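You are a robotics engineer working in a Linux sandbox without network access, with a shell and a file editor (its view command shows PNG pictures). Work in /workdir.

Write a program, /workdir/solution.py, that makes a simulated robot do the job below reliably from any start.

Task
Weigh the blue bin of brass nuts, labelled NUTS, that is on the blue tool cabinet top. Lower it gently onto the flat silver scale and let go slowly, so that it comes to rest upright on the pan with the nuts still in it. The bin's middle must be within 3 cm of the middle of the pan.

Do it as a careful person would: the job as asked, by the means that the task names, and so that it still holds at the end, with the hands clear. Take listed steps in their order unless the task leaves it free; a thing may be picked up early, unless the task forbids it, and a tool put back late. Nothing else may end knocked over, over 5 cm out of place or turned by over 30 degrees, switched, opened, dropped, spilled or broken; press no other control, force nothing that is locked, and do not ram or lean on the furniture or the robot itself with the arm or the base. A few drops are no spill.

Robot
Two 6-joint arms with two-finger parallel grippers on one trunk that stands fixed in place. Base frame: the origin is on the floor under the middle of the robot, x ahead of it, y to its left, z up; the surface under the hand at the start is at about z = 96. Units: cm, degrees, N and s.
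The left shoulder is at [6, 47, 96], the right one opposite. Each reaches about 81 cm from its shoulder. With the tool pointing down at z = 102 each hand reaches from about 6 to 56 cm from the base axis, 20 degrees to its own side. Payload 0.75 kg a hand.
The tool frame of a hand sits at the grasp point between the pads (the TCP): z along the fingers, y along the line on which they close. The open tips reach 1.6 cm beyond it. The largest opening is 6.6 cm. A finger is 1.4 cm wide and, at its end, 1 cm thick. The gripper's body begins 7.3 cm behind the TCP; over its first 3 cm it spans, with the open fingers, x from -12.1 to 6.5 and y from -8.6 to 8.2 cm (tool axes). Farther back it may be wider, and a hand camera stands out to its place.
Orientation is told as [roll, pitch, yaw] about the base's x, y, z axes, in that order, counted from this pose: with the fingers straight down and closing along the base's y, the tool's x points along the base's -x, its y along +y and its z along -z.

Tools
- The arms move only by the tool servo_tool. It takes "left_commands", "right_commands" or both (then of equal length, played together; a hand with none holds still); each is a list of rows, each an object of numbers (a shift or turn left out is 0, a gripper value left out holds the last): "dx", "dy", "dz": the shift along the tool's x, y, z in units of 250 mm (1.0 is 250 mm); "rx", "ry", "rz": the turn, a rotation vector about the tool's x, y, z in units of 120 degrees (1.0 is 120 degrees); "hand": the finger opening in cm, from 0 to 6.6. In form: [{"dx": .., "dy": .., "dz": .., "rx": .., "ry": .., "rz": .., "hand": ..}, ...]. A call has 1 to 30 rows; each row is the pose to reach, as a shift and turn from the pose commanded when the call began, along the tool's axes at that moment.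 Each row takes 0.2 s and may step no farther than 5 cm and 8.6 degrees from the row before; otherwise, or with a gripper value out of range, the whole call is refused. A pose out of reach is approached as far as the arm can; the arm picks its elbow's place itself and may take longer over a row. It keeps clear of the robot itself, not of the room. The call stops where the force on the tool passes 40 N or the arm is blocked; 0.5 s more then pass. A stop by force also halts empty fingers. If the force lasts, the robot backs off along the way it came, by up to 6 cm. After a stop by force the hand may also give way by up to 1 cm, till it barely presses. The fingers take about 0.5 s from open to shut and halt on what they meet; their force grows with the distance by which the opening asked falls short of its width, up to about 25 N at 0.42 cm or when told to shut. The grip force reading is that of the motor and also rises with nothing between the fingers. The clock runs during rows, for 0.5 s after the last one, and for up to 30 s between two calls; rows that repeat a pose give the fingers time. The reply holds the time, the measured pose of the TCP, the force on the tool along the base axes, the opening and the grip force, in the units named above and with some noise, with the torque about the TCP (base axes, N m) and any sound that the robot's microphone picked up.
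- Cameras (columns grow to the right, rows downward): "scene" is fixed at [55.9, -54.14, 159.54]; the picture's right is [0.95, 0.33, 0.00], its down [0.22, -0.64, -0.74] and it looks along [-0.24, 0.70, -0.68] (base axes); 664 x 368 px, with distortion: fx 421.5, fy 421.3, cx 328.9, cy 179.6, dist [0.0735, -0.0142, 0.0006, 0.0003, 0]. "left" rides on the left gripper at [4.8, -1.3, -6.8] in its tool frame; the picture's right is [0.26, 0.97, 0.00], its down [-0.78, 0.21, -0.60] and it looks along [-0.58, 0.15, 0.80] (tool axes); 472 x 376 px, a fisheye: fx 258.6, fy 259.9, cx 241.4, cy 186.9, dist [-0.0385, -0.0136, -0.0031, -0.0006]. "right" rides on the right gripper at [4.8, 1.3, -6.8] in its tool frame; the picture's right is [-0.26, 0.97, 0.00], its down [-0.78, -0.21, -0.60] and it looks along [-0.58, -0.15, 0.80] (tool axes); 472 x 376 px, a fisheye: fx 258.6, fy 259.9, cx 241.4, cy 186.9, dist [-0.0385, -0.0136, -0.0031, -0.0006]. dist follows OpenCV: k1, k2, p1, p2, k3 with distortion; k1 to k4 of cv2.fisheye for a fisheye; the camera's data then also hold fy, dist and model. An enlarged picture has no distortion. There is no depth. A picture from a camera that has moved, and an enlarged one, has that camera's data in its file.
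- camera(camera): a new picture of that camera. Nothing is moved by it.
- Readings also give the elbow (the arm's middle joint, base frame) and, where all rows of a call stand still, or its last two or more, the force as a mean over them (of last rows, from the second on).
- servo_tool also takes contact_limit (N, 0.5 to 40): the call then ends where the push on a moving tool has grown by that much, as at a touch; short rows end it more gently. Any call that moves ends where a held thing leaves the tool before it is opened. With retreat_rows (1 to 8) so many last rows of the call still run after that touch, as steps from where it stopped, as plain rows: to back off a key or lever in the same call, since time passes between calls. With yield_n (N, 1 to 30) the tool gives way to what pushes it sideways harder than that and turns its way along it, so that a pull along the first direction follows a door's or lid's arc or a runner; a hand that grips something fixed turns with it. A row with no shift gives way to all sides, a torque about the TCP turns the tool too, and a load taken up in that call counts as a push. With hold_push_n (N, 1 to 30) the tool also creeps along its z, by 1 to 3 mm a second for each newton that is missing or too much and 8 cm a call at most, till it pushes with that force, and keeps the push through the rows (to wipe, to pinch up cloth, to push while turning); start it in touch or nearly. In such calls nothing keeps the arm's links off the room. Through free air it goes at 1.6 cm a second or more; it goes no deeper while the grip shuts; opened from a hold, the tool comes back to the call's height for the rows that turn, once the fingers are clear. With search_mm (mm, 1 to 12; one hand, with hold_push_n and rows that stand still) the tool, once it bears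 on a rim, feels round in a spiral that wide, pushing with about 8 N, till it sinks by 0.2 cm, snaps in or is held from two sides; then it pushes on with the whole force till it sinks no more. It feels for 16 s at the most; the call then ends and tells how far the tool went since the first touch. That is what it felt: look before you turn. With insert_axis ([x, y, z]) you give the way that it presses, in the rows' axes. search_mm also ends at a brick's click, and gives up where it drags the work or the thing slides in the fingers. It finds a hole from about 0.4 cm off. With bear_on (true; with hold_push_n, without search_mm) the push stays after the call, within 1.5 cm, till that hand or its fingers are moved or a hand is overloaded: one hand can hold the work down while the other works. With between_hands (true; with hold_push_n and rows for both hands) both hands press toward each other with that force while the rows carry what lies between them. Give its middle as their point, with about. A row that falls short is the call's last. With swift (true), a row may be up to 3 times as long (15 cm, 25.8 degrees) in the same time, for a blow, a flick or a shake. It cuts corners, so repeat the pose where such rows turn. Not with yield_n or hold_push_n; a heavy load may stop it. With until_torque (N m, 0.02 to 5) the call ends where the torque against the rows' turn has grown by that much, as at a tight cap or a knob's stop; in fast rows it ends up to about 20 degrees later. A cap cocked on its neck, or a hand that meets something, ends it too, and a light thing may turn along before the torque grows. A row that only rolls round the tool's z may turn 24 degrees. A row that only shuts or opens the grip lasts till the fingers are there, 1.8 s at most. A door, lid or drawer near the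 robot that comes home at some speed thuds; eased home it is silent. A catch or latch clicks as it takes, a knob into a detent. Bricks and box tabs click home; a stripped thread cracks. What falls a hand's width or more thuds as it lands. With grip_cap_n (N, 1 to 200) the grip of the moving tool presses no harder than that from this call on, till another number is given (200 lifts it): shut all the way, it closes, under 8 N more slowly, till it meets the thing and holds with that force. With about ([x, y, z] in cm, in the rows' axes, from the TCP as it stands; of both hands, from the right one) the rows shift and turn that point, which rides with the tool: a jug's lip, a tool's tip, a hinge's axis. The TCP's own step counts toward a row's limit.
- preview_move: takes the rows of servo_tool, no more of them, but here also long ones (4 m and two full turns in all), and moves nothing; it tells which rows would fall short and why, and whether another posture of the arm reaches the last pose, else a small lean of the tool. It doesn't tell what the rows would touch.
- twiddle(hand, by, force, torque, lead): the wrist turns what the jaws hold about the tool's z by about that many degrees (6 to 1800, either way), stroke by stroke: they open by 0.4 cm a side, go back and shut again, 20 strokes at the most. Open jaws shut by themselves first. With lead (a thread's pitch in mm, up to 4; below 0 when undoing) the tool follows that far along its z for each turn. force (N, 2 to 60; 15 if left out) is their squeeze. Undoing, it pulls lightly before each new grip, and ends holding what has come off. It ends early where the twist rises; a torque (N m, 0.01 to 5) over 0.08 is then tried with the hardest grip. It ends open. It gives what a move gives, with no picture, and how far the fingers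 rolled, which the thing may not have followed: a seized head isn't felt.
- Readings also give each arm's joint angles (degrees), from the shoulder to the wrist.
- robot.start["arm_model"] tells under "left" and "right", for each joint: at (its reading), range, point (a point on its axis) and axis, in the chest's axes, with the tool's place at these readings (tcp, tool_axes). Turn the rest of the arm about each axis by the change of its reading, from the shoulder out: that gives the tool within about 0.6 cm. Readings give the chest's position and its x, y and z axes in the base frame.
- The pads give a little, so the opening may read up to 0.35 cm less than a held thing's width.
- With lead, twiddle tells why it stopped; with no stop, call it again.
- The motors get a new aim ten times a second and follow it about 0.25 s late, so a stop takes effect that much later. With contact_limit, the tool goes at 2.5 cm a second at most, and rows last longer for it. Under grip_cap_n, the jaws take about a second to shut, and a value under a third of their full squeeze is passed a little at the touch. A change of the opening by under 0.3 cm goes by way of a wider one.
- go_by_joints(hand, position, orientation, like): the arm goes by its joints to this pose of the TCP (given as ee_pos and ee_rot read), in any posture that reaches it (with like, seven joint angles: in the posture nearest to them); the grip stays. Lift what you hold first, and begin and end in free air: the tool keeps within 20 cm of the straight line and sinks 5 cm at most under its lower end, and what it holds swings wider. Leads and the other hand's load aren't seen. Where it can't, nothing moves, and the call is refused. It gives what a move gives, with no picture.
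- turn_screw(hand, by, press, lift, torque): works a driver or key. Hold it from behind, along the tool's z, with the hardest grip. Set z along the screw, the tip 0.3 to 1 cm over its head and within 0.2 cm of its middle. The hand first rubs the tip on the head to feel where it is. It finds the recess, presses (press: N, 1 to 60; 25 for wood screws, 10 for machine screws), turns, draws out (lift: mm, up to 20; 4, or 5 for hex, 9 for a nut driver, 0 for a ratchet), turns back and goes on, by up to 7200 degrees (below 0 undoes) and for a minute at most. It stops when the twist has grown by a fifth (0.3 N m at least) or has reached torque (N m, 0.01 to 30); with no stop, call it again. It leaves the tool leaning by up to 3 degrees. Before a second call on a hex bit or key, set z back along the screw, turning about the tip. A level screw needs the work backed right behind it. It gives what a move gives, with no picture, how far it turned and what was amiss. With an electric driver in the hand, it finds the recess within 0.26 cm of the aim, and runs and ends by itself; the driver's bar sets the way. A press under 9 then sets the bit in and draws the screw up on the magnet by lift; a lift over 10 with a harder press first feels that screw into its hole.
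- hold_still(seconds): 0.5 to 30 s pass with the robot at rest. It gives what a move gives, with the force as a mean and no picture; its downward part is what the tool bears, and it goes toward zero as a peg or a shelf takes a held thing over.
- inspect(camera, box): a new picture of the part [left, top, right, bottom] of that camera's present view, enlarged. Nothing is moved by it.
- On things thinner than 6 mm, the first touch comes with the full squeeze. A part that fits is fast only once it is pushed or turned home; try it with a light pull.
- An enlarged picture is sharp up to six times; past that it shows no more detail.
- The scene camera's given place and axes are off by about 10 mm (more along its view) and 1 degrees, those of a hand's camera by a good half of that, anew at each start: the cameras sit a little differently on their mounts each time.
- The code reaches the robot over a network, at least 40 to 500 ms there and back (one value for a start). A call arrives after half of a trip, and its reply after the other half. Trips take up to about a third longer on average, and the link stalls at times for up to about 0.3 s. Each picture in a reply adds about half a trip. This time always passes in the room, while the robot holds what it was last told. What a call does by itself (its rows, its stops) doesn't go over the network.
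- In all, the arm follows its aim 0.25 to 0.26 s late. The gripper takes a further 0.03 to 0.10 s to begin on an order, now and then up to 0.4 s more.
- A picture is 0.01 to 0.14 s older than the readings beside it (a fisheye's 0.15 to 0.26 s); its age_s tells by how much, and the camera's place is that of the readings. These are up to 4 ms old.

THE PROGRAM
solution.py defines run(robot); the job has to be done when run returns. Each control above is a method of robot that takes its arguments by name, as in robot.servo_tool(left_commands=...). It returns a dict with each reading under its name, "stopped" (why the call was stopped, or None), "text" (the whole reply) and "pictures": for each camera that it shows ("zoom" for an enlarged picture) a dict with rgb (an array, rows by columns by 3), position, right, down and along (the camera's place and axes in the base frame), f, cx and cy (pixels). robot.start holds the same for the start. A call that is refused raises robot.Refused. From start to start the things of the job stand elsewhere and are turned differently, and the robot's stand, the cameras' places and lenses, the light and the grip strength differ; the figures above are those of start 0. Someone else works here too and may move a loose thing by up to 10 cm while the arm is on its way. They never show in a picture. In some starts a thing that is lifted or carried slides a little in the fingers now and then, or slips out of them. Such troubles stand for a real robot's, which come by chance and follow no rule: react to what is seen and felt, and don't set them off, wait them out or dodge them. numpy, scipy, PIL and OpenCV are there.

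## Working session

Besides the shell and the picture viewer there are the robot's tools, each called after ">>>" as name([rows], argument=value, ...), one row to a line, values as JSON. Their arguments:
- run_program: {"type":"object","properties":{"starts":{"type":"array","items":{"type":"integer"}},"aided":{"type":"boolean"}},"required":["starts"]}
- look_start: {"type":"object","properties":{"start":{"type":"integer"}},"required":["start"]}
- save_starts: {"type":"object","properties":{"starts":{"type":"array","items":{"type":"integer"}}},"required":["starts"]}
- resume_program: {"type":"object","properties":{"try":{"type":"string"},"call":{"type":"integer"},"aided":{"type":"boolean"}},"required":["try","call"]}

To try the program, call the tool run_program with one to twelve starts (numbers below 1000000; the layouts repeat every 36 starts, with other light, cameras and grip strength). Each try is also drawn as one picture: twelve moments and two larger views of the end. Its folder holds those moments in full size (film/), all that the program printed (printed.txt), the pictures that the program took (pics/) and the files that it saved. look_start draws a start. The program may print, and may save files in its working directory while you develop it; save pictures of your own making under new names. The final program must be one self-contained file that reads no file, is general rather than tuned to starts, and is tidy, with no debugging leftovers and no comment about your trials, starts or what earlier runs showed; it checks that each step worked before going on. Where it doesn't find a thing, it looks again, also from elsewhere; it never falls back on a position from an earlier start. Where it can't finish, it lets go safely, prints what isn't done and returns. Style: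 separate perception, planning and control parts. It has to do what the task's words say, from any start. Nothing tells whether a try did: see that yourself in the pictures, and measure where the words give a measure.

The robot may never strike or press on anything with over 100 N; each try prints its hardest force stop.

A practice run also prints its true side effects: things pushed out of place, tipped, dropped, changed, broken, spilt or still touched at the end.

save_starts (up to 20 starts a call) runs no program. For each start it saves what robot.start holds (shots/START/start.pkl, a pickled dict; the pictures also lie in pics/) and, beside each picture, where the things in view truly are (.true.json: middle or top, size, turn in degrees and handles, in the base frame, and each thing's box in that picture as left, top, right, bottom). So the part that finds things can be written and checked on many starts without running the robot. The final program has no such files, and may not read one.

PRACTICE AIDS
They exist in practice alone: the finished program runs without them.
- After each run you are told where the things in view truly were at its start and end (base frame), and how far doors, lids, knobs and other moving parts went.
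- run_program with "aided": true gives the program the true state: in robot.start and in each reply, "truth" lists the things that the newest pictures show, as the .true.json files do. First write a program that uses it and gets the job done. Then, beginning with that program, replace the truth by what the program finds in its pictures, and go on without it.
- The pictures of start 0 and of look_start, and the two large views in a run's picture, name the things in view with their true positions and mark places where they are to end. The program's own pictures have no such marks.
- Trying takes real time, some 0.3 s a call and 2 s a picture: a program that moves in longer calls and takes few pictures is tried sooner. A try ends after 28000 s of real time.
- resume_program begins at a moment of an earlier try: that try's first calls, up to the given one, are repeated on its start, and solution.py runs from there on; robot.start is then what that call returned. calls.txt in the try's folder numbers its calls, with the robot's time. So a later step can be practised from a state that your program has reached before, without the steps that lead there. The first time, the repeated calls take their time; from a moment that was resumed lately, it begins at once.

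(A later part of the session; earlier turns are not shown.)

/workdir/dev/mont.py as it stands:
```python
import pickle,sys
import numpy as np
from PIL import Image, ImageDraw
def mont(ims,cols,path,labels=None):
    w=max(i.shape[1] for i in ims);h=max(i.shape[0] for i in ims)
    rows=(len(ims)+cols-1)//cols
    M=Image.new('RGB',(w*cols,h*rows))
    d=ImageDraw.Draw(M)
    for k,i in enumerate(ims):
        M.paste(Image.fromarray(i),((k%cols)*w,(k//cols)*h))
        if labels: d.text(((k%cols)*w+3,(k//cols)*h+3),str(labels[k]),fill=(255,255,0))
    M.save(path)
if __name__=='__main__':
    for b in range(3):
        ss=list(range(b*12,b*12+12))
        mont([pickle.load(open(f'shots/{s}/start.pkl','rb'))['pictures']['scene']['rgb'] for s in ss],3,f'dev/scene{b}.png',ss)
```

>>> run_program(starts=[6,10,11,12,15,16,18,19,20,21,23,25], aided=true)

```text
start 6: the program ran to its end; ended at 107 s after 68 calls; force stops 0; side effects: none; picture: runs/013_start6/film.png
truly, at the start (base frame, cm): blue parts bin middle [39.4, 15.9, 100.4], turned -90.0 degrees; kitchen scale pan top [41.8, -16.7, 97.8], turned -90.0 degrees; kitchen scale tare button middle [31.4, -22.2, 97.9], slid to -0.0 (shut 0.0, open 0.2); kitchen scale middle [40.0, -16.7, 96.9], turned -90.0 degrees; measuring jug middle [38.0, 54.0, 97.2], turned -70.0 degrees; rubber stamp middle [50.0, -29.7, 99.9], turned -80.0 degrees; top blue tool cabinet drawer middle [38.1, -7.0, 84.1], slid to 0.0 (shut 0.0, open 37.5); blue polishing cloth middle [50.3, 75.3, 90.1]; brass thumb nut middle [35.4, 16.8, 97.2], turned -85.0 degrees; brass thumb nut middle [39.5, 18.6, 97.2], turned -96.0 degrees; scrap tin middle [62.0, -13.7, 99.0], turned -90.0 degrees; paint brush middle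 [39.0, 36.0, 90.8], turned -10.0 degrees; lid middle [64.0, 57.5, 100.6], turned -90.0 degrees; ink pad middle [62.0, -28.7, 96.8], turned -90.0 degrees; parts wash tub middle [64.0, 57.5, 95.4], turned -90.0 degrees; desk lamp middle [52.1, 95.0, 112.8], turned -90.0 degrees
truly, at the end (base frame, cm): blue parts bin middle [42.2, -15.3, 102.2], turned -105.0 degrees; kitchen scale pan top [41.8, -16.7, 97.8], turned -90.0 degrees; lid middle [62.0, 40.0, 116.0], turned -90.0 degrees; kitchen scale tare button middle [31.4, -22.2, 97.9], slid to -0.0 (shut 0.0, open 0.2); rubber stamp middle [50.0, -29.7, 99.9], turned -80.0 degrees; distilled water jug middle [62.0, 40.0, 103.4], turned -90.0 degrees; measuring jug middle [38.0, 54.0, 97.2], turned -70.0 degrees; kitchen scale middle [40.0, -16.7, 96.9], turned -90.0 degrees; brass thumb nut middle [38.4, -13.5, 99.0], turned -100.0 degrees; paint brush middle [39.0, 36.0, 90.8], turned -10.0 degrees; brass thumb nut middle [42.8, -12.8, 99.0], turned -111.0 degrees; lid middle [64.0, 57.5, 100.6], turned -90.0 degrees; ink pad middle [62.0, -28.7, 96.8], turned -90.0 degrees; marker pen middle [60.0, 16.3, 96.9], turned -78.0 degrees; parts wash tub middle [64.0, 57.5, 95.4], turned -90.0 degrees
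truly, parts that move: kitchen scale tare button slides from 0 (shut) to 2 (open) mm: -0 at the start, -0 to -0 on the way, -0 at the end; top blue tool cabinet drawer slides from 0 (shut) to 375 (open) mm: 0 at the start, 0 to 0 on the way, 0 at the end; second blue tool cabinet drawer slides from 0 (shut) to 375 (open) mm: 0 at the start, 0 to 0 on the way, 0 at the end
The bin stands on the pan with its nuts, and the hands are clear.

start 10: the program ran to its end; ended at 91 s after 55 calls; force stops 0; side effects: none; picture: runs/013_start10/film.png
truly, at the start (base frame, cm): blue parts bin middle [44.8, -1.0, 100.4], turned -90.0 degrees; kitchen scale pan top [46.8, -21.1, 97.8], turned -90.0 degrees; kitchen scale tare button middle [36.4, -26.6, 97.9], slid to -0.0 (shut 0.0, open 0.2); brass thumb nut middle [37.2, -3.3, 97.2], turned -80.0 degrees; brass thumb nut middle [40.8, -0.1, 97.2], turned -85.0 degrees; kitchen scale middle [45.0, -21.1, 96.9], turned -90.0 degrees; brass thumb nut middle [44.9, 1.7, 97.2], turned -96.0 degrees; rubber stamp middle [55.0, -34.1, 99.9], turned -80.0 degrees; top blue tool cabinet drawer middle [43.1, -7.0, 84.1], slid to 0.0 (shut 0.0, open 37.5); paint brush middle [44.0, 36.0, 90.8], turned -10.0 degrees; seal offcut middle [65.4, -18.1, 96.7], turned -90.0 degrees; marker pen middle [65.0, 11.9, 96.9], turned -78.0 degrees; scrap tin middle [67.0, -18.1, 99.0], turned -90.0 degrees; seal offcut middle [67.0, -18.1, 96.7], turned -84.0 degrees; ink pad middle [67.0, -33.1, 96.8], turned -90.0 degrees; seal offcut middle [68.6, -18.1, 96.7], turned -78.0 degrees
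truly, at the end (base frame, cm): blue parts bin middle [47.1, -19.8, 102.2], turned -105.0 degrees; kitchen scale pan top [46.8, -21.1, 97.8], turned -90.0 degrees; brass thumb nut middle [39.2, -20.0, 99.0], turned -95.0 degrees; kitchen scale tare button middle [36.4, -26.6, 97.9], slid to -0.0 (shut 0.0, open 0.2); brass thumb nut middle [43.5, -17.9, 99.0], turned -100.0 degrees; lid middle [67.0, 40.0, 116.0], turned -90.0 degrees; brass thumb nut middle [47.8, -17.3, 99.0], turned -111.0 degrees; kitchen scale middle [45.0, -21.1, 96.9], turned -90.0 degrees; paint brush middle [44.0, 36.0, 90.8], turned -10.0 degrees; distilled water jug middle [67.0, 40.0, 103.4], turned -90.0 degrees; measuring jug middle [43.0, 54.0, 97.2], turned -70.0 degrees; rubber stamp middle [55.0, -34.1, 99.9], turned -80.0 degrees; marker pen middle [65.0, 11.9, 96.9], turned -78.0 degrees
truly, parts that move: kitchen scale tare button slides from 0 (shut) to 2 (open) mm: -0 at the start, -0 to -0 on the way, -0 at the end; top blue tool cabinet drawer slides from 0 (shut) to 375 (open) mm: 0 at the start, 0 to 0 on the way, 0 at the end; second blue tool cabinet drawer slides from 0 (shut) to 375 (open) mm: 0 at the start, 0 to 0 on the way, 0 at the end
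The bin stands on the pan with its nuts, and the hands are clear.

start 11: the program ran to its end; ended at 137 s after 91 calls; force stops 0; side effects: none; picture: runs/013_start11/film.png
truly, at the start (base frame, cm): blue parts bin middle [48.6, 25.9, 100.4], turned -90.0 degrees; kitchen scale pan top [46.8, -11.7, 97.8], turned -90.0 degrees; measuring jug middle [43.0, 64.0, 97.2], turned -70.0 degrees; kitchen scale tare button middle [36.4, -17.2, 97.9], slid to -0.0 (shut 0.0, open 0.2); rubber stamp middle [55.0, -24.7, 99.9], turned -80.0 degrees; paint brush middle [44.0, 46.0, 90.8], turned -10.0 degrees; kitchen scale middle [45.0, -11.7, 96.9], turned -90.0 degrees; blue polishing cloth middle [55.3, 85.3, 90.1]
truly, at the end (base frame, cm): blue parts bin middle [46.9, -9.7, 102.2], turned -105.0 degrees; kitchen scale pan top [46.8, -11.7, 97.8], turned -90.0 degrees; kitchen scale tare button middle [36.4, -17.2, 97.9], slid to -0.0 (shut 0.0, open 0.2); rubber stamp middle [55.0, -24.7, 99.9], turned -80.0 degrees; kitchen scale middle [45.0, -11.7, 96.9], turned -90.0 degrees; brass thumb nut middle [43.2, -7.7, 99.0], turned -100.0 degrees; brass thumb nut middle [47.6, -6.9, 99.0], turned -111.0 degrees; ink pad middle [67.0, -23.7, 96.8], turned -90.0 degrees; scrap tin middle [67.0, -8.7, 99.0], turned -90.0 degrees
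truly, parts that move: kitchen scale tare button slides from 0 (shut) to 2 (open) mm: -0 at the start, -0 to -0 on the way, -0 at the end; top blue tool cabinet drawer slides from 0 (shut) to 375 (open) mm: 0 at the start, 0 to 0 on the way, 0 at the end; second blue tool cabinet drawer slides from 0 (shut) to 375 (open) mm: 0 at the start, 0 to 0 on the way, 0 at the end
The bin stands on the pan with its nuts, and the hands are clear.

start 12: the program ran to its end; ended at 101 s after 64 calls; force stops 0; side effects: none; picture: runs/013_start12/film.png
truly, at the start (base frame, cm): blue parts bin middle [39.5, 17.5, 100.4], turned -90.0 degrees; kitchen scale pan top [41.8, -13.4, 97.8], turned -90.0 degrees; kitchen scale tare button middle [31.4, -18.9, 97.9], slid to -0.0 (shut 0.0, open 0.2); kitchen scale middle [40.0, -13.4, 96.9], turned -90.0 degrees; measuring jug middle [38.0, 54.0, 97.2], turned -70.0 degrees; brass thumb nut middle [31.9, 15.2, 97.2], turned -80.0 degrees; top blue tool cabinet drawer middle [38.1, -7.0, 84.1], slid to 0.0 (shut 0.0, open 37.5); brass thumb nut middle [35.5, 18.4, 97.2], turned -85.0 degrees; rubber stamp middle [50.0, -26.4, 99.9], turned -80.0 degrees; brass thumb nut middle [39.6, 20.2, 97.2], turned -96.0 degrees; blue polishing cloth middle [50.3, 75.3, 90.1]; scrap tin middle [62.0, -10.4, 99.0], turned -90.0 degrees; ink pad middle [62.0, -25.4, 96.8], turned -90.0 degrees; paint brush middle [39.0, 36.0, 90.8], turned -10.0 degrees; lid middle [64.0, 57.5, 100.6], turned -90.0 degrees
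truly, at the end (base frame, cm): blue parts bin middle [42.3, -12.0, 102.2], turned -104.0 degrees; kitchen scale pan top [41.8, -13.4, 97.8], turned -90.0 degrees; lid middle [62.0, 40.0, 116.0], turned -90.0 degrees; kitchen scale tare button middle [31.4, -18.9, 97.9], slid to -0.0 (shut 0.0, open 0.2); distilled water jug middle [62.0, 40.0, 103.4], turned -90.0 degrees; rubber stamp middle [50.0, -26.4, 99.9], turned -80.0 degrees; kitchen scale middle [40.0, -13.4, 96.9], turned -90.0 degrees; brass thumb nut middle [38.6, -10.1, 99.0], turned -99.0 degrees; measuring jug middle [38.0, 54.0, 97.2], turned -70.0 degrees; brass thumb nut middle [43.0, -9.4, 99.0], turned -111.0 degrees; paint brush middle [39.0, 36.0, 90.8], turned -10.0 degrees; lid middle [64.0, 57.5, 100.6], turned -90.0 degrees; marker pen middle [60.0, 19.1, 96.9], turned -78.0 degrees; ink pad middle [62.0, -25.4, 96.8], turned -90.0 degrees; parts wash tub middle [64.0, 57.5, 95.4], turned -90.0 degrees; scrap tin middle [62.0, -10.4, 99.0], turned -90.0 degrees
truly, parts that move: kitchen scale tare button slides from 0 (shut) to 2 (open) mm: -0 at the start, -0 to -0 on the way, -0 at the end; top blue tool cabinet drawer slides from 0 (shut) to 375 (open) mm: 0 at the start, 0 to 0 on the way, 0 at the end; second blue tool cabinet drawer slides from 0 (shut) to 375 (open) mm: 0 at the start, 0 to 0 on the way, 0 at the end
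The bin stands on the pan with its nuts, and the hands are clear.

start 15: the program ran to its end; ended at 118 s after 70 calls; force stops 0; side effects: none; picture: runs/013_start15/film.png
truly, at the start (base frame, cm): blue parts bin middle [46.0, 34.0, 100.4], turned -90.0 degrees; kitchen scale pan top [46.8, -2.0, 97.8], turned -90.0 degrees; brass thumb nut middle [38.4, 31.7, 97.2], turned -80.0 degrees; brass thumb nut middle [42.0, 34.9, 97.2], turned -85.0 degrees; brass thumb nut middle [46.1, 36.7, 97.2], turned -96.0 degrees; top blue tool cabinet drawer middle [43.1, 13.0, 84.1], slid to 0.0 (shut 0.0, open 37.5); kitchen scale middle [45.0, -2.0, 96.9], turned -90.0 degrees; marker pen middle [65.0, 31.0, 96.9], turned -78.0 degrees; paint brush middle [44.0, 56.0, 90.8], turned -10.0 degrees; kitchen scale tare button middle [36.4, -7.5, 97.9], slid to -0.0 (shut 0.0, open 0.2); rubber stamp middle [55.0, -15.0, 99.9], turned -80.0 degrees
truly, at the end (base frame, cm): blue parts bin middle [47.3, -0.6, 102.2], turned -105.0 degrees; kitchen scale tare button middle [36.4, -7.5, 97.9], slid to -0.0 (shut 0.0, open 0.2); brass thumb nut middle [39.2, -0.7, 99.0], turned -96.0 degrees; brass thumb nut middle [43.5, 1.3, 99.0], turned -100.0 degrees; kitchen scale middle [45.0, -2.0, 96.9], turned -90.0 degrees; brass thumb nut middle [47.9, 2.0, 99.0], turned -112.0 degrees
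truly, parts that move: top blue tool cabinet drawer slides from 0 (shut) to 375 (open) mm: 0 at the start, 0 to 0 on the way, 0 at the end; kitchen scale tare button slides from 0 (shut) to 2 (open) mm: -0 at the start, -0 to -0 on the way, -0 at the end; second blue tool cabinet drawer slides from 0 (shut) to 375 (open) mm: 0 at the start, 0 to 0 on the way, 0 at the end
The bin stands on the pan with its nuts, and the hands are clear.

start 16: the program ran to its end; ended at 110 s after 70 calls; force stops 0; side effects: none; picture: runs/013_start16/film.png
truly, at the start (base frame, cm): blue parts bin middle [53.5, 21.6, 100.4], turned -90.0 degrees; kitchen scale pan top [51.8, -7.4, 97.8], turned -90.0 degrees; kitchen scale tare button middle [41.4, -12.9, 97.9], slid to -0.0 (shut 0.0, open 0.2); kitchen scale middle [50.0, -7.4, 96.9], turned -90.0 degrees; measuring jug middle [48.0, 69.0, 97.2], turned -70.0 degrees; rubber stamp middle [60.0, -20.4, 99.9], turned -80.0 degrees; top blue tool cabinet drawer middle [48.1, 8.0, 84.1], slid to 0.0 (shut 0.0, open 37.5); paint brush middle [49.0, 51.0, 90.8], turned -10.0 degrees; brass thumb nut middle [49.5, 22.5, 97.2], turned -85.0 degrees; brass thumb nut middle [53.6, 24.3, 97.2], turned -96.0 degrees
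truly, at the end (base frame, cm): blue parts bin middle [52.3, -5.9, 102.2], turned -104.0 degrees; kitchen scale pan top [51.8, -7.4, 97.8], turned -90.0 degrees; kitchen scale tare button middle [41.4, -12.9, 97.9], slid to -0.0 (shut 0.0, open 0.2); rubber stamp middle [60.0, -20.4, 99.9], turned -80.0 degrees; kitchen scale middle [50.0, -7.4, 96.9], turned -90.0 degrees; brass thumb nut middle [48.6, -4.1, 99.0], turned -100.0 degrees; brass thumb nut middle [53.0, -3.3, 99.0], turned -110.0 degrees
truly, parts that move: kitchen scale tare button slides from 0 (shut) to 2 (open) mm: -0 at the start, -0 to -0 on the way, -0 at the end; top blue tool cabinet drawer slides from 0 (shut) to 375 (open) mm: 0 at the start, 0 to 0 on the way, 0 at the end; second blue tool cabinet drawer slides from 0 (shut) to 375 (open) mm: 0 at the start, 0 to 0 on the way, 0 at the end
Not done: no nuts are seen in the bin.

start 18: the program ran to its end; ended at 102 s after 65 calls; force stops 0; side effects: none; picture: runs/013_start18/film.png
truly, at the start (base frame, cm): blue parts bin middle [48.7, 6.2, 100.4], turned -90.0 degrees; kitchen scale pan top [46.8, -24.2, 97.8], turned -90.0 degrees; kitchen scale tare button middle [36.4, -29.7, 97.9], slid to -0.0 (shut 0.0, open 0.2); measuring jug middle [43.0, 44.0, 97.2], turned -70.0 degrees; kitchen scale middle [45.0, -24.2, 96.9], turned -90.0 degrees; brass thumb nut middle [41.1, 3.9, 97.2], turned -80.0 degrees; brass thumb nut middle [44.7, 7.1, 97.2], turned -85.0 degrees; top blue tool cabinet drawer middle [43.1, -17.0, 84.1], slid to 0.0 (shut 0.0, open 37.5); rubber stamp middle [55.0, -37.2, 99.9], turned -80.0 degrees; paint brush middle [44.0, 26.0, 90.8], turned -10.0 degrees; brass thumb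 nut middle [48.8, 8.9, 97.2], turned -96.0 degrees; lid middle [67.0, 30.0, 116.0], turned -90.0 degrees; blue polishing cloth middle [55.3, 65.3, 90.1]; scrap tin middle [67.0, -21.2, 99.0], turned -90.0 degrees; lid middle [69.0, 47.5, 100.6], turned -90.0 degrees; distilled water jug middle [67.0, 30.0, 103.4], turned -90.0 degrees
truly, at the end (base frame, cm): blue parts bin middle [47.3, -23.1, 102.2], turned -104.0 degrees; kitchen scale pan top [46.8, -24.2, 97.8], turned -90.0 degrees; kitchen scale tare button middle [36.4, -29.7, 97.9], slid to -0.0 (shut 0.0, open 0.2); brass thumb nut middle [39.5, -23.4, 99.0], turned -95.0 degrees; brass thumb nut middle [43.7, -21.3, 99.0], turned -100.0 degrees; kitchen scale middle [45.0, -24.2, 96.9], turned -90.0 degrees; rubber stamp middle [55.0, -37.2, 99.9], turned -80.0 degrees; brass thumb nut middle [48.1, -20.6, 99.0], turned -111.0 degrees; ink pad middle [67.0, -36.2, 96.8], turned -90.0 degrees
truly, parts that move: kitchen scale tare button slides from 0 (shut) to 2 (open) mm: -0 at the start, -0 to -0 on the way, -0 at the end; top blue tool cabinet drawer slides from 0 (shut) to 375 (open) mm: 0 at the start, 0 to 0 on the way, 0 at the end; second blue tool cabinet drawer slides from 0 (shut) to 375 (open) mm: 0 at the start, 0 to 0 on the way, 0 at the end
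The bin stands on the pan with its nuts, and the hands are clear.

start 19: the program ran to its end; ended at 118 s after 64 calls; force stops 0; side effects: none; picture: runs/013_start19/film.png
truly, at the start (base frame, cm): blue parts bin middle [40.2, 25.2, 100.4], turned -90.0 degrees; kitchen scale pan top [43.7, -3.0, 97.8], turned -90.0 degrees; kitchen scale tare button middle [33.3, -8.5, 97.9], slid to -0.0 (shut 0.0, open 0.2); brass thumb nut middle [32.6, 22.9, 97.2], turned -80.0 degrees; brass thumb nut middle [36.2, 26.1, 97.2], turned -85.0 degrees; brass thumb nut middle [40.3, 27.9, 97.2], turned -96.0 degrees; kitchen scale middle [41.9, -3.0, 96.9], turned -90.0 degrees; rubber stamp middle [51.9, -16.0, 99.9], turned -80.0 degrees; top blue tool cabinet drawer middle [38.1, 8.0, 84.1], slid to 0.0 (shut 0.0, open 37.5); paint brush middle [39.0, 51.0, 90.8], turned -10.0 degrees; seal offcut middle [62.3, 0.0, 96.7], turned -90.0 degrees; ink pad middle [63.9, -15.0, 96.8], turned -90.0 degrees; marker pen middle [61.9, 30.0, 96.9], turned -78.0 degrees; scrap tin middle [63.9, 0.0, 99.0], turned -90.0 degrees; seal offcut middle [63.9, 0.0, 96.7], turned -84.0 degrees; seal offcut middle [65.5, 0.0, 96.7], turned -78.0 degrees
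truly, at the end (base frame, cm): blue parts bin middle [44.1, -1.7, 102.2], turned -105.0 degrees; kitchen scale pan top [43.7, -3.0, 97.8], turned -90.0 degrees; kitchen scale tare button middle [33.3, -8.5, 97.9], slid to -0.0 (shut 0.0, open 0.2)
truly, parts that move: kitchen scale tare button slides from 0 (shut) to 2 (open) mm: -0 at the start, -0 to -0 on the way, -0 at the end; top blue tool cabinet drawer slides from 0 (shut) to 375 (open) mm: 0 at the start, 0 to 0 on the way, 0 at the end; second blue tool cabinet drawer slides from 0 (shut) to 375 (open) mm: 0 at the start, 0 to 0 on the way, 0 at the end
The bin stands on the pan with its nuts, and the hands are clear.

start 20: the program ran to its end; ended at 119 s after 63 calls; force stops 0; side effects: none; picture: runs/013_start20/film.png
truly, at the start (base frame, cm): blue parts bin middle [46.1, 19.8, 100.4], turned -90.0 degrees; kitchen scale pan top [46.8, -12.9, 97.8], turned -90.0 degrees; kitchen scale tare button middle [36.4, -18.4, 97.9], slid to -0.0 (shut 0.0, open 0.2); kitchen scale middle [45.0, -12.9, 96.9], turned -90.0 degrees; measuring jug middle [43.0, 64.0, 97.2], turned -70.0 degrees; top blue tool cabinet drawer middle [43.1, 3.0, 84.1], slid to 0.0 (shut 0.0, open 37.5); rubber stamp middle [55.0, -25.9, 99.9], turned -80.0 degrees; brass thumb nut middle [42.1, 20.7, 97.2], turned -85.0 degrees; paint brush middle [44.0, 46.0, 90.8], turned -10.0 degrees; brass thumb nut middle [46.2, 22.5, 97.2], turned -96.0 degrees; scrap tin middle [67.0, -9.9, 99.0], turned -90.0 degrees; blue polishing cloth middle [55.3, 85.3, 90.1]; ink pad middle [67.0, -24.1, 96.8], turned -90.0 degrees
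truly, at the end (base frame, cm): blue parts bin middle [47.3, -11.7, 102.2], turned -105.0 degrees; kitchen scale pan top [46.8, -12.9, 97.8], turned -90.0 degrees; rubber stamp middle [55.0, -25.9, 99.9], turned -80.0 degrees; kitchen scale tare button middle [36.4, -18.4, 97.9], slid to -0.0 (shut 0.0, open 0.2); kitchen scale middle [45.0, -12.9, 96.9], turned -90.0 degrees; brass thumb nut middle [43.7, -9.8, 99.0], turned -100.0 degrees; brass thumb nut middle [48.1, -8.9, 99.0], turned -111.0 degrees; ink pad middle [67.0, -24.1, 96.8], turned -90.0 degrees
truly, parts that move: kitchen scale tare button slides from 0 (shut) to 2 (open) mm: -0 at the start, -0 to -0 on the way, -0 at the end; top blue tool cabinet drawer slides from 0 (shut) to 375 (open) mm: 0 at the start, 0 to 0 on the way, 0 at the end; second blue tool cabinet drawer slides from 0 (shut) to 375 (open) mm: 0 at the start, 0 to 0 on the way, 0 at the end
The bin stands on the pan with its nuts, and the hands are clear.

start 21: the program ran to its end; ended at 105 s after 64 calls; force stops 0; side effects: none; picture: runs/013_start21/film.png
truly, at the start (base frame, cm): blue parts bin middle [49.2, 20.0, 100.4], turned -90.0 degrees; kitchen scale pan top [46.8, -5.1, 97.8], turned -90.0 degrees; kitchen scale tare button middle [36.4, -10.6, 97.9], slid to -0.0 (shut 0.0, open 0.2); brass thumb nut middle [41.6, 17.7, 97.2], turned -80.0 degrees; brass thumb nut middle [45.2, 20.9, 97.2], turned -85.0 degrees; kitchen scale middle [45.0, -5.1, 96.9], turned -90.0 degrees; brass thumb nut middle [49.3, 22.7, 97.2], turned -96.0 degrees; rubber stamp middle [55.0, -18.1, 99.9], turned -80.0 degrees; top blue tool cabinet drawer middle [43.1, 3.0, 84.1], slid to 0.0 (shut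 0.0, open 37.5); paint brush middle [44.0, 46.0, 90.8], turned -10.0 degrees; marker pen middle [65.0, 27.9, 96.9], turned -78.0 degrees; ink pad middle [67.0, -17.1, 96.8], turned -90.0 degrees; scrap tin middle [67.0, -2.1, 99.0], turned -90.0 degrees
truly, at the end (base frame, cm): blue parts bin middle [47.2, -3.8, 102.2], turned -105.0 degrees; rubber stamp middle [55.0, -18.1, 99.9], turned -80.0 degrees; kitchen scale tare button middle [36.4, -10.6, 97.9], slid to -0.0 (shut 0.0, open 0.2); brass thumb nut middle [39.3, -4.0, 99.0], turned -95.0 degrees; brass thumb nut middle [43.6, -1.9, 99.0], turned -100.0 degrees; kitchen scale middle [45.0, -5.1, 96.9], turned -90.0 degrees; brass thumb nut middle [48.0, -1.2, 99.0], turned -111.0 degrees; ink pad middle [67.0, -17.1, 96.8], turned -90.0 degrees
truly, parts that move: kitchen scale tare button slides from 0 (shut) to 2 (open) mm: -0 at the start, -0 to -0 on the way, -0 at the end; top blue tool cabinet drawer slides from 0 (shut) to 375 (open) mm: 0 at the start, 0 to 0 on the way, 0 at the end; second blue tool cabinet drawer slides from 0 (shut) to 375 (open) mm: 0 at the start, 0 to 0 on the way, 0 at the end
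The bin stands on the pan with its nuts, and the hands are clear.

start 23: the program ran to its end; ended at 91 s after 55 calls; force stops 0; side effects: none; picture: runs/013_start23/film.png
truly, at the start (base frame, cm): blue parts bin middle [49.0, 22.2, 100.4], turned -90.0 degrees; kitchen scale pan top [51.8, 2.9, 97.8], turned -90.0 degrees; measuring jug middle [48.0, 79.0, 97.2], turned -70.0 degrees; paint brush middle [49.0, 61.0, 90.8], turned -10.0 degrees
truly, at the end (base frame, cm): blue parts bin middle [52.4, 4.1, 102.2], turned -105.0 degrees; kitchen scale tare button middle [41.4, -2.6, 97.9], slid to -0.0 (shut 0.0, open 0.2)
truly, parts that move: kitchen scale tare button slides from 0 (shut) to 2 (open) mm: -0 at the start, -0 to -0 on the way, -0 at the end; top blue tool cabinet drawer slides from 0 (shut) to 375 (open) mm: 0 at the start, 0 to 0 on the way, 0 at the end; second blue tool cabinet drawer slides from 0 (shut) to 375 (open) mm: 0 at the start, 0 to 0 on the way, 0 at the end
The bin stands on the pan with its nuts, and the hands are clear.

start 25: the program ran to its end; ended at 87 s after 54 calls; force stops 0; side effects: none; picture: runs/013_start25/film.png
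truly, at the start (base frame, cm): blue parts bin middle [48.0, 19.5, 100.4], turned -90.0 degrees; kitchen scale pan top [46.8, -0.7, 97.8], turned -90.0 degrees; kitchen scale tare button middle [36.4, -6.2, 97.9], slid to -0.0 (shut 0.0, open 0.2); brass thumb nut middle [44.0, 20.4, 97.2], turned -85.0 degrees; kitchen scale middle [45.0, -0.7, 96.9], turned -90.0 degrees; brass thumb nut middle [48.1, 22.2, 97.2], turned -96.0 degrees; rubber stamp middle [55.0, -13.7, 99.9], turned -80.0 degrees; top blue tool cabinet drawer middle [43.1, 13.0, 84.1], slid to 0.0 (shut 0.0, open 37.5); ink pad middle [67.0, -12.7, 96.8], turned -90.0 degrees; marker pen middle [65.0, 32.3, 96.9], turned -78.0 degrees; seal offcut middle [65.4, 2.3, 96.7], turned -90.0 degrees; scrap tin middle [67.0, 2.3, 99.0], turned -90.0 degrees; seal offcut middle [67.0, 2.3, 96.7], turned -84.0 degrees
truly, at the end (base frame, cm): blue parts bin middle [47.2, 0.5, 102.2], turned -106.0 degrees; kitchen scale pan top [46.8, -0.7, 97.8], turned -90.0 degrees; kitchen scale tare button middle [36.4, -6.2, 97.9], slid to -0.0 (shut 0.0, open 0.2); brass thumb nut middle [39.3, 0.4, 99.0], turned -96.0 degrees; brass thumb nut middle [43.7, 2.4, 99.0], turned -101.0 degrees
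truly, parts that move: kitchen scale tare button slides from 0 (shut) to 2 (open) mm: -0 at the start, -0 to -0 on the way, -0 at the end; top blue tool cabinet drawer slides from 0 (shut) to 375 (open) mm: 0 at the start, 0 to 0 on the way, 0 at the end; second blue tool cabinet drawer slides from 0 (shut) to 375 (open) mm: 0 at the start, 0 to 0 on the way, 0 at the end
The bin stands on the pan with its nuts, and the hands are clear.
```

```bash
cd /workdir; for r in 013_start11; do echo "=== $r"; sed -E 's/ scale \[[^]]*\] [-0-9.]+//; s/ pan \(.*\)//; s/follow ok=True [0-9.]+s //; s/ free.*//' runs/$r/log.txt | cut -c1-170; done; for r in runs/013_*; do echo $r; grep '^#' $r/log.txt | tail -1 | sed -E 's/.* sup/sup/; s/ pan .*//'; done; ls runs/013_start16/pics | tail -8
```

```text
=== 013_start11
== survey
  11.8 r n28 [39.21, -28.96, 125.77] [0.0, -24.5, 89.3] w 6.6 0.1 T ([48.6, 25.9, 100.4], 0, 0, 96.0)  lag [-0.   0.1 -0.   0.5 -0.   0.7] F [-20.9, -6.0, -24.2]
  18.4 l n30 [16.3, -1.34, 122.38] [2.4, -52.1, -21.8] w 6.6 0.1 T ([48.6, 25.9, 100.4], 0, 0, 96.0)  lag [ 0.   0.3  1.2 -1.6  0.2 -0.1] F [3.6, 22.5, -18.2]
  19.7 l n3 [16.15, -2.04, 122.54] [2.4, -52.6, -21.9] w 6.6 0.1 T ([48.6, 25.9, 100.4], 0, 0, 96.0)  lag [ 0.1  0.4  1.2 -1.5  0.1 -0.2] F [4.7, 25.7, -18.7]
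#0 survey ok=True 3.7s bin [48.49 27.03 96.  ] [-0.   0.   1.1] sup [0.63 0.79 1.  ] [1. 1. 1.] ERR [ 0.18  0.23 -0.  ] -0.1 0.0
== grasp left tilt 39 goal [47.68 -9.42 97.8 ] [ -0.   -0.  -13.8]
  28.8 l n21 [36.84, 27.22, 110.17] [-2.0, -38.2, -87.4] w 6.6 0.0 T ([48.6, 25.9, 100.4], 0, 0, 96.0)  lag [ 0.2 -0.1  0.5 -1.2 -0.2  0. ] F [-7.4, 1.1, -3.9]
  29.8 l n2 [37.19, 26.86, 109.56] [-0.1, -38.9, -88.7] w 6.6 0.2 T ([48.6, 25.9, 100.4], 0, 0, 96.0)  lag [-0.1 -0.1  0.4 -1.3 -0.2 -0.1] F [6.5, 0.2, 6.5]
#1 bin [48.48 27.05 96.  ] [-0.   0.   1.3] sup [0.83 0.6 ] [1. 1.] ERR [ 0.17  0.25 -0.  ] 0.1 0.0
  32.6 l n5 [37.04, 26.85, 107.26] [0.1, -39.0, -88.9] w 6.6 0.0 T ([48.6, 25.9, 100.4], 0, 0, 96.0)  lag [-0.1 -0.1  0.2 -1.2 -0.1 -0.1] F [5.8, -1.0, 7.1]
  34.3 l n5 [36.92, 26.89, 104.97] [0.6, -39.1, -89.1] w 6.6 0.1 T ([48.6, 25.9, 100.4], 0, 0, 96.0)  lag [-0.  -0.2  0.  -1.1  0.3 -0.2] F [2.3, 0.8, 6.7]
  35.9 l n5 [36.89, 26.77, 102.53] [0.0, -39.1, -88.9] w 6.6 0.2 T ([48.6, 25.9, 100.4], 0, 0, 96.0)  lag [-0.  -0.2 -0.  -1.   0.3 -0.1] F [2.7, 1.0, 7.7]
#2 bin [48.45 27.04 96.  ] [-0.   0.   1.2] sup [0.71 0.7 ] [1. 1.] ERR [ 0.14  0.24 -0.  ] -0.0 0.0
== pinch
  42.0 l n20 [36.88, 26.73, 102.3] [-0.1, -39.3, -89.0] w 0.25 32.9 T ([48.5, 25.5, 100.4], -2, 0, 96.0)  lag [-0.  -0.1  0.2 -0.8  0.3  0. ] F [-1.8, 1.5, 2.0]
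#3 bin [48.35 26.68 96.  ] [-0.   0.  -0.6] sup [0.58 0.72] [1. 1.] ERR [ 0.13  0.28 -0.  ] 0.2 0.0
== convey
  44.8 l n5 [36.77, 26.77, 103.16] [-0.7, -38.2, -87.0] w 0.25 32.9 T ([48.4, 26.0, 100.6], 0, 1, 96.0)  lag [-0.1 -0.2  1.9 -1.8 -2.6 -0.2] F [1.7, 0.1, -12.1]
  46.4 l n5 [36.8, 26.7, 105.36] [3.5, -39.2, -89.6] w 0.25 33.0 T ([48.5, 26.0, 103.5], 0, 2, 98.5)  lag [-0.1 -0.2  2.  -1.9 -2.8 -0.2] F [0.7, -0.1, -12.1]
#4 bin [48.58 26.98 99.07] [-1.  -1.9  1.2] sup [0.74 0.69] [1. 1.] ERR [ 0.23  0.16 -0.04] -0.0 0.2
  48.5 l n2 [36.83, 26.67, 106.2] [2.8, -38.7, -88.6] w 0.25 32.8 T ([48.5, 26.0, 104.2], 1, 2, 99.4)  lag [-0.1 -0.2  1.9 -1.9 -2.3 -0.7] F [-1.3, 0.5, -13.6]
#5 bin [48.46 27.15 99.81] [-0.3 -1.3  1.7] sup [0.83 0.67] [1. 1.] ERR [0.15 0.27 0.  ] -0.5 -0.7
  51.1 l n5 [36.33, 24.23, 107.13] [3.4, -39.2, -90.6] w 0.28 33.4 T ([48.0, 23.3, 104.5], -1, 2, 99.7)  lag [ 0.3 -0.2  1.  -1.4 -1.4 -0.4] F [-12.0, 6.8, -9.2]
  52.7 l n5 [36.58, 21.85, 106.5] [2.3, -38.5, -91.1] w 0.28 32.4 T ([48.2, 20.7, 103.7], -2, 2, 99.0)  lag [ 0.5 -0.2  1.  -1.6 -1.1 -0.3] F [-13.1, 7.8, -8.4]
  53.9 l n3 [37.02, 21.18, 106.26] [1.5, -38.4, -90.9] w 0.28 33.0 T ([48.6, 20.0, 103.3], -2, 1, 98.7)  lag [ 0.2 -0.3  1.  -1.7 -1.1 -0.2] F [-13.2, 6.4, -9.0]
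#6 bin [48.68 21.1  98.86] [ 0.9 -0.1 -1.4] sup [0.71 0.74] [1. 1.] ERR [ 0.24  0.13 -0.04] -0.6 -0.1
  56.0 l n2 [36.92, 21.06, 106.38] [0.8, -38.7, -90.1] w 0.28 33.0 T ([48.5, 19.9, 103.3], -2, 1, 98.8)  lag [ 0.1 -0.3  1.5 -2.  -1.6 -0.5] F [-8.8, 2.7, -10.7]
#7 bin [48.51 21.01 98.86] [ 0.6  0.5 -1.1] sup [0.71 0.76] [1. 1.] ERR [ 0.21  0.16 -0.14] -0.3 -0.2
  58.0 l n2 [36.83, 20.96, 106.67] [0.5, -39.0, -90.2] w 0.28 32.7 T ([48.4, 19.8, 103.6], -2, 1, 99.0)  lag [-0.1 -0.1  1.9 -2.2 -2.3 -0.5] F [-3.9, 0.3, -13.3]
#8 bin [48.45 20.75 99.06] [ 0.2  0.6 -1.4] sup [0.71 0.76] [1. 1.] ERR [ 0.25  0.13 -0.25] -0.6 -0.4
  60.5 l n5 [36.45, 18.7, 107.71] [2.0, -39.8, -92.6] w 0.28 33.1 T ([48.0, 17.2, 104.9], -4, 1, 100.3)  lag [ 0.2 -0.3  1.1 -1.5 -1.4 -0.2] F [-12.1, 8.7, -7.4]
  62.1 l n5 [36.53, 16.19, 107.27] [1.8, -39.2, -93.3] w 0.28 32.7 T ([48.1, 14.5, 104.4], -5, 1, 99.8)  lag [ 0.2 -0.3  1.2 -1.6 -1.1 -0.2] F [-12.6, 9.8, -7.9]
  63.2 l n2 [36.64, 15.48, 107.15] [1.2, -39.0, -93.0] w 0.28 33.1 T ([48.1, 13.8, 104.2], -5, 1, 99.6)  lag [ 0.1 -0.2  1.2 -1.8 -1.1 -0.3] F [-13.0, 9.1, -9.2]
#9 bin [48.29 14.79 99.65] [ 0.3  0.1 -3.7] sup [0.77 0.77] [1. 1.] ERR [ 0.23  0.07 -0.15] 0.0 -0.6
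  66.0 l n5 [36.57, 13.14, 107.13] [1.1, -39.1, -93.8] w 0.28 33.1 T ([48.0, 11.3, 104.1], -6, 1, 99.6)  lag [ 0.1 -0.3  1.3 -1.9 -1.2 -0.6] F [-12.3, 10.7, -7.7]
  67.6 l n5 [36.51, 10.65, 107.15] [1.1, -39.3, -95.3] w 0.28 32.8 T ([47.9, 8.5, 104.1], -7, 0, 99.7)  lag [ 0.1 -0.4  1.4 -1.9 -1.4 -0.5] F [-12.5, 10.9, -9.0]
  68.6 l n2 [36.56, 10.03, 107.28] [1.7, -39.0, -95.8] w 0.28 33.1 T ([48.0, 7.9, 104.3], -7, 1, 99.8)  lag [ 0.  -0.3  1.3 -2.2 -1.1 -0.6] F [-13.2, 12.4, -9.7]
#10 bin [48.24  8.83 99.86] [ 0.4 -0.1 -6.4] sup [0.66 0.79] [1.   0.76] ERR [ 0.14  0.01 -0.04] -0.6 -0.6
  71.1 l n5 [36.55, 7.42, 107.19] [1.3, -39.4, -96.6] w 0.28 33.5 T ([47.9, 5.0, 104.2], -8, 0, 99.7)  lag [-0.1 -0.2  1.4 -2.  -1.3 -0.7] F [-14.0, 12.6, -10.2]
  72.8 l n5 [36.43, 4.85, 107.08] [1.7, -39.3, -98.4] w 0.28 33.4 T ([47.7, 2.2, 104.1], -10, 0, 99.7)  lag [-0.1 -0.1  1.6 -2.  -1.  -0.3] F [-14.6, 13.9, -11.7]
#11 bin [47.98  3.18 99.83] [-0.   0.2 -9.1] sup [0.62 0.79] [0.96 0.59] ERR [0.08 0.09 0.03] -0.3 0.2
  75.4 l n5 [36.45, 2.44, 106.93] [1.6, -39.2, -98.9] w 0.28 33.2 T ([47.7, -0.4, 104.0], -11, 1, 99.5)  lag [-0.2 -0.2  1.7 -2.2 -1.1 -0.7] F [-15.5, 16.1, -11.6]
  77.0 l n5 [36.31, -0.18, 107.03] [1.9, -39.2, -100.4] w 0.28 32.7 T ([47.5, -3.2, 104.1], -12, 1, 99.6)  lag [-0.1 -0.1  1.8 -2.2 -0.8 -0.6] F [-15.9, 17.0, -13.3]
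  78.2 l n3 [36.31, -1.18, 107.17] [1.8, -39.3, -100.8] w 0.28 33.2 T ([47.5, -4.3, 104.2], -12, 0, 99.7)  lag [-0.1 -0.1  1.7 -2.3 -0.8 -0.6] F [-17.2, 17.9, -12.6]
#12 bin [47.82 -3.4  99.93] [ -0.5   0.3 -11.6] sup [0.6 0.8] [0.61 0.58] ERR [-0.    0.15  0.13] -0.8 0.6
  80.8 l n5 [36.35, -3.64, 107.05] [1.8, -39.2, -101.8] w 0.28 33.6 T ([47.4, -7.0, 104.1], -14, 1, 99.6)  lag [-0.2 -0.1  1.8 -2.3 -0.8 -0.6] F [-18.6, 21.7, -14.1]
  82.4 l n5 [36.27, -6.1, 106.96] [1.8, -38.9, -102.8] w 0.28 33.1 T ([47.3, -9.7, 104.0], -15, 1, 99.4)  lag [-0.2 -0.2  1.8 -2.4 -0.8 -0.7] F [-20.3, 25.6, -14.9]
  83.4 l n2 [36.34, -6.8, 106.87] [2.3, -39.1, -103.6] w 0.28 33.3 T ([47.3, -10.5, 104.0], -15, 1, 99.4)  lag [-0.3 -0.2  2.  -2.3 -0.6 -0.5] F [-21.7, 26.3, -15.9]
#13 bin [47.79 -9.5  99.77] [  0.3   0.1 -14.3] sup [0.65 0.79] [0.45 0.41] ERR [0.01 0.1  0.17] -0.5 -0.7
== set_down
== touch_down
  86.1 l n5 [36.38, -6.98, 106.1] [1.2, -38.8, -102.6] w 0.28 32.7 T ([47.3, -10.6, 103.1], -15, 1, 98.5)  lag [-0.3 -0.   2.4 -2.7 -0.9 -0.6] F [12.4, -14.5, 6.4]
  87.7 l n5 [36.37, -7.05, 105.45] [0.8, -38.8, -102.4] w 0.28 32.9 T ([47.3, -10.7, 102.4], -15, 1, 97.8)  lag [-0.3  0.1  2.6 -3.  -1.  -0.5] F [-1.8, 0.4, -4.6]
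  89.3 l n5 [36.41, -7.04, 105.19] [0.9, -39.6, -102.7] w 0.28 32.0 T ([47.4, -10.8, 102.2], -15, 0, 97.8)  lag [-0.4  0.2  2.5 -2.4 -1.1 -0.2] F [20.3, -23.1, 11.3]
  90.9 l n5 [36.29, -6.98, 105.15] [1.6, -39.9, -103.0] w 0.28 33.0 T ([47.3, -10.7, 102.3], -15, 0, 97.8)  lag [-0.3  0.3  2.1 -1.8 -0.7 -0.1] F [20.1, -24.4, 11.4]
  92.6 l n5 [36.28, -6.95, 105.16] [1.7, -39.9, -102.8] w 0.28 33.1 T ([47.3, -10.6, 102.3], -15, 1, 97.8)  lag [-0.2  0.3  1.7 -1.4 -0.5 -0.3] F [18.5, -23.7, 14.2]
  94.8 l n8 [36.19, -6.74, 105.62] [1.2, -39.4, -102.5] w 0.28 33.3 T ([47.2, -10.4, 102.6], -15, 0, 98.1)  lag [-0.1 -0.1  2.  -2.5 -0.9 -0.6] F [-20.6, 23.9, -14.2]
#14 bin [48.09 -9.87 97.8 ] [  0.    0.  -13.6] sup [0.06 0.8 ] [0.41 0.41] ERR [ 0.4  -0.36 -0.4 ] 0.2 0.0
  98.4 l n9 [36.12, -6.64, 106.25] [1.0, -39.4, -102.4] w 0.28 33.4 T ([47.1, -10.2, 103.2], -15, 1, 98.7)  lag [-0.2  0.   2.4 -2.6 -1.  -0.6] F [-16.3, 20.7, -14.7]
  100.8 l n9 [35.99, -6.52, 107.31] [1.2, -39.4, -102.5] w 0.28 32.9 T ([47.0, -10.1, 104.3], -15, 0, 99.8)  lag [-0.3  0.1  2.3 -2.6 -1.  -0.7] F [-6.8, 9.1, -6.4]
  103.0 l n8 [35.81, -6.35, 107.84] [1.1, -39.2, -102.9] w 0.28 32.7 T ([46.7, -10.0, 104.8], -15, 1, 100.3)  lag [-0.3  0.2  2.6 -2.8 -1.  -0.5] F [-8.3, 7.9, -9.1]
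== touch_down
  104.7 l n5 [35.76, -6.33, 107.88] [0.7, -39.4, -102.8] w 0.28 32.7 T ([46.7, -10.0, 104.8], -15, 1, 100.2)  lag [-0.2  0.2  2.1 -2.6 -0.9 -0.2] F [-2.5, 0.5, -2.4]
  106.3 l n5 [35.82, -6.24, 106.99] [-0.4, -38.9, -101.8] w 0.28 33.0 T ([46.7, -9.9, 103.7], -15, 2, 98.9)  lag [-0.2  0.2  2.6 -3.2 -1.3 -0.2] F [13.4, -16.6, 7.1]
  107.9 l n5 [35.94, -6.26, 106.16] [-0.8, -39.0, -101.6] w 0.28 32.9 T ([46.8, -9.9, 102.8], -15, 2, 98.0)  lag [-0.2  0.2  3.1 -3.4 -1.7 -0.1] F [15.1, -20.1, 6.6]
  109.5 l n5 [36.09, -6.38, 105.39] [0.0, -39.2, -102.3] w 0.28 33.1 T ([47.0, -10.2, 102.3], -16, 1, 97.8)  lag [-0.4  0.3  3.4 -3.4 -1.4  0.2] F [21.1, -27.4, 8.5]
  111.1 l n5 [36.06, -6.37, 105.19] [0.4, -39.5, -102.3] w 0.28 32.9 T ([47.0, -10.2, 102.2], -16, 0, 97.8)  lag [-0.4  0.3  3.2 -3.1 -1.1  0.1] F [21.7, -25.9, 9.0]
  112.7 l n5 [35.99, -6.25, 105.15] [0.6, -39.8, -102.1] w 0.28 32.6 T ([46.9, -10.0, 102.2], -15, 0, 97.8)  lag [-0.4  0.2  2.9 -2.7 -0.8 -0.2] F [19.7, -24.6, 7.2]
  114.4 l n5 [35.98, -6.21, 105.16] [0.8, -39.9, -102.1] w 0.28 33.2 T ([46.9, -9.9, 102.2], -15, 0, 97.8)  lag [-0.4  0.2  2.5 -2.3 -0.5 -0.4] F [10.8, -13.4, 4.3]
  116.6 l n8 [35.8, -6.08, 105.51] [0.1, -39.6, -101.6] w 0.28 33.0 T ([46.8, -9.7, 102.4], -15, 1, 97.8)  lag [-0.2  0.   2.9 -3.  -1.3 -0.4] F [-12.4, 16.0, -12.9]
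#15 bin [47.41 -8.97 97.8 ] [  0.    0.  -13.2] sup [0.35 0.78] [0.39 0.38] ERR [ 0.15 -0.14 -0.2 ] 0.6 -1.0
== release
  124.2 l n26 [35.86, -6.17, 106.18] [1.2, -40.0, -102.7] w 6.61 0.1 T ([46.9, -9.7, 102.2], -15, 0, 97.8)  lag [-0.2  0.1  2.2 -2.5 -0.6 -0. ] F [9.4, -11.4, 5.7]
== withdraw
  125.8 l n5 [35.78, -6.06, 109.59] [2.3, -40.6, -103.4] w 6.61 0.1 T ([46.9, -9.7, 102.2], -15, 0, 97.8)  lag [-0.2 -0.   1.3 -1.7  0.1 -0.1] F [-4.1, 4.1, -0.4]
  127.4 l n5 [35.65, -5.98, 111.93] [1.6, -40.5, -102.9] w 6.61 0.0 T ([46.9, -9.7, 102.2], -15, 0, 97.8)  lag [-0.2  0.1  1.3 -1.4  0.1 -0.1] F [-18.4, 22.9, -13.6]
  128.6 l n3 [35.38, -5.57, 112.13] [0.5, -39.6, -102.2] w 6.61 0.1 T ([46.9, -9.7, 102.2], -15, 0, 97.8)  lag [-0.3  0.2  1.7 -1.9 -0.4 -0.1] F [-15.6, 18.0, -13.6]
  129.7 l n2 [35.38, -5.58, 112.15] [0.7, -39.6, -102.3] w 6.61 0.1 T ([46.9, -9.7, 102.2], -15, 0, 97.8)  lag [-0.3  0.3  2.2 -2.3 -0.7 -0.2] F [-4.0, 5.4, -5.9]
  130.7 l n2 [35.33, -5.6, 112.56] [1.2, -40.0, -102.8] w 6.61 0.1 T ([46.9, -9.7, 102.2], -15, 0, 97.8)  lag [-0.3  0.4  2.2 -2.3 -0.6 -0.1] F [-9.7, 12.8, -11.5]
== survey
  136.3 l n25 [15.86, -1.73, 124.67] [5.0, -54.9, -24.2] w 6.61 0.1 T ([46.9, -9.7, 102.2], -15, 0, 97.8)  lag [ 0.   0.5  1.2 -1.7  0.4  0.3] F [4.4, 25.1, -19.6]
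#16 survey ok=True 3.2s bin [47.43 -8.89 97.8 ] [ -0.    0.  -13.6] sup [0.9  0.56 1.  ] [0.18 0.39 0.43] ERR [ 0.06 -0.06 -0.  ] 0.2 0.0
real 355s
runs/013_start10
sup [0.79 0.66 0.77] [0.32 0.45 0.38] ERR [-0.02 -0.17 -0.  ] -0.2 0.0
runs/013_start11
sup [0.9  0.56 1.  ] [0.18 0.39 0.43] ERR [ 0.06 -0.06 -0.  ] 0.2 0.0
runs/013_start12
sup [0.87 0.59 0.83] [0.3  0.41 0.46] ERR [-0.01 -0.02 -0.01] -0.4 0.0
runs/013_start15
sup [0.78 0.54 0.85] [0.47 0.57 0.35] ERR [-0.12 -0.1  -0.  ] -0.6 0.0
runs/013_start16
sup [0.94 0.76 1.  ] [0.28 0.46 0.47] ERR [ 0.11 -0.12  0.  ] -0.6 0.0
runs/013_start18
sup [0.78 0.69 0.97] [0.39 0.53 0.41] ERR [ 0.06 -0.05 -0.  ] -0.2 0.0
runs/013_start19
sup [0.69 0.61 0.8 ] [0.3  0.54 0.38] ERR [-0.08 -0.01  0.  ] -0.2 0.0
runs/013_start20
sup [0.78 0.63 0.99] [0.11 0.41 0.47] ERR [ 0.03 -0.15  0.  ] 0.2 0.0
runs/013_start21
sup [0.93 0.89 1.  ] [0.36 0.42 0.43] ERR [ 0.05  0.02 -0.  ] -0.0 0.0
runs/013_start23
sup [0.61 0.69 0.83] [0.46 0.54 0.34] ERR [-0.06  0.06  0.  ] -0.4 0.0
runs/013_start25
sup [0.91 0.77 0.84] [0.42 0.51 0.36] ERR [-0.   -0.01 -0.  ] 0.7 0.0
runs/013_start6
sup [0.67 0.52 0.83] [0.15 0.41 0.46] ERR [-0.   -0.11 -0.  ] 0.1 0.0
073_zoom.json
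073_zoom.png
084_zoom.json
084_zoom.png
085_zoom.json
085_zoom.png
086_zoom.json
086_zoom.png
```

```bash
cd /workdir; cat dev/zo.py; cat dev/lib.py; cat dev/replay.py
```

```text
exec(open('/workdir/dev/lib.py').read())
ims=[];lab=[]
for a in sys.argv[1:]:
    run,k,cam=a.split(':'); r=pickle.load(open(f'runs/{run}/rec.pkl','rb'))[int(k)]
    for (c,pic),P in zip(r['pics'],r['poses']):
        if c[0] not in cam: continue
        v=View(c,pic); v.pose=P
        px=v.pixels(transform(r['bin'],BOX)); mid=(px.min(0)+px.max(0))/2; sc=min(560/np.ptp(px[:,0]),340/np.ptp(px[:,1]))*.85
        M=np.array([[sc,0,320-sc*mid[0]],[0,sc,200-sc*mid[1]]])
        im=cv2.warpAffine(pic['rgb'],M,(640,400),flags=cv2.INTER_CUBIC)
        pts,out,found,_=BIN.edges(v,r['bin'],.6)
        for p,f in list(zip(v.pixels(pts),found))[::2]:
            cv2.circle(im,tuple(int(round(q*16)) for q in M@[*p,1]),22,(255,0,0) if not abs(f)<.3 else (0,255,0),-1,cv2.LINE_AA,4)
        ims.append(im); lab.append(f'{run} {k} {c}')
mont(ims,3,'dev/m.png',lab)
import pickle,sys,time,glob,json
sys.path.insert(0,'/workdir/dev')
for _f in sorted(glob.glob('/workdir/src/*.py')): exec(compile(open(_f).read(),_f,'exec'))
np.set_printoptions(suppress=True,linewidth=200,precision=2)
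from reach import lay
from mont import mont
def draw(pic,view,things,scale=1,window=.6):
    im=cv2.resize(pic['rgb'],None,fx=scale,fy=scale,interpolation=cv2.INTER_CUBIC)
    for t in things:
        pts,out,found,_=t.shape.edges(view,t.pose,window)
        px=view.pixels(pts); ins=np.isfinite(view.sample('blue',pts))
        for p,i,f in zip(px,ins,found):
            if i: cv2.circle(im,tuple(int(round(v*16)) for v in (p+.5)*scale-.5),20,(255,0,0) if not abs(f)<.3 else (0,255,0),-1,cv2.LINE_AA,4)
    return im
View.pixels=lambda self,p:self.lens.pixels(transform(inverse(self.pose),p))
exec(open('/workdir/dev/lib.py').read())
MASK=True
def truth(r):
    b,p=r['truth'].get('blue parts bin'),r['truth'].get('kitchen scale pan')
    return b,p
def replay(run,n=30,verbose=False):
    R=pickle.load(open(f'runs/{run}/rec.pkl','rb'))[:n]; T=Tracker(); E=[]
    for k,r in enumerate(R):
        views=[View(*p) for p in r['pics']]
        if r['kind']=='survey':
            ok=T.survey(views)
            if k: continue
        else:
            vs=T.recall(views); [v.blank_out(r['args'][1]) for v in vs if len(r['args'])>2 and MASK]; T.bin=refit(BIN,r['args'][0],vs,LOOSE)
        b,p=truth(r); rel=inverse(T.scale.pose)@T.bin.pose
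        tr=transform(inverse(level_pose(*p['top'],p['yaw']+90)),b['centre'])
        e=[*(transform(rel,[0,0,4.4])-tr),(yaw_of(rel)-b['yaw']+p['yaw']+90)%180-90,tilt_of(rel)-b['tilt'],corner_heights(T.bin.pose).min()-b['foot_top_z'][0]]
        E.append([np.hypot(*tr[:2])<6,*e])
        if verbose: print(k,np.array(E[-1]))
    E=np.array(E,float); A,B=E[E[:,0]==0,1:],E[E[:,0]==1,1:]
    print(run,'way rms',np.sqrt((A**2).mean(0)),'| landing mean',B.mean(0),'max',np.abs(B).max(0),flush=True)
if __name__=='__main__':
    exec(sys.argv[1])
    for run in sys.argv[2:]: replay(run)
```

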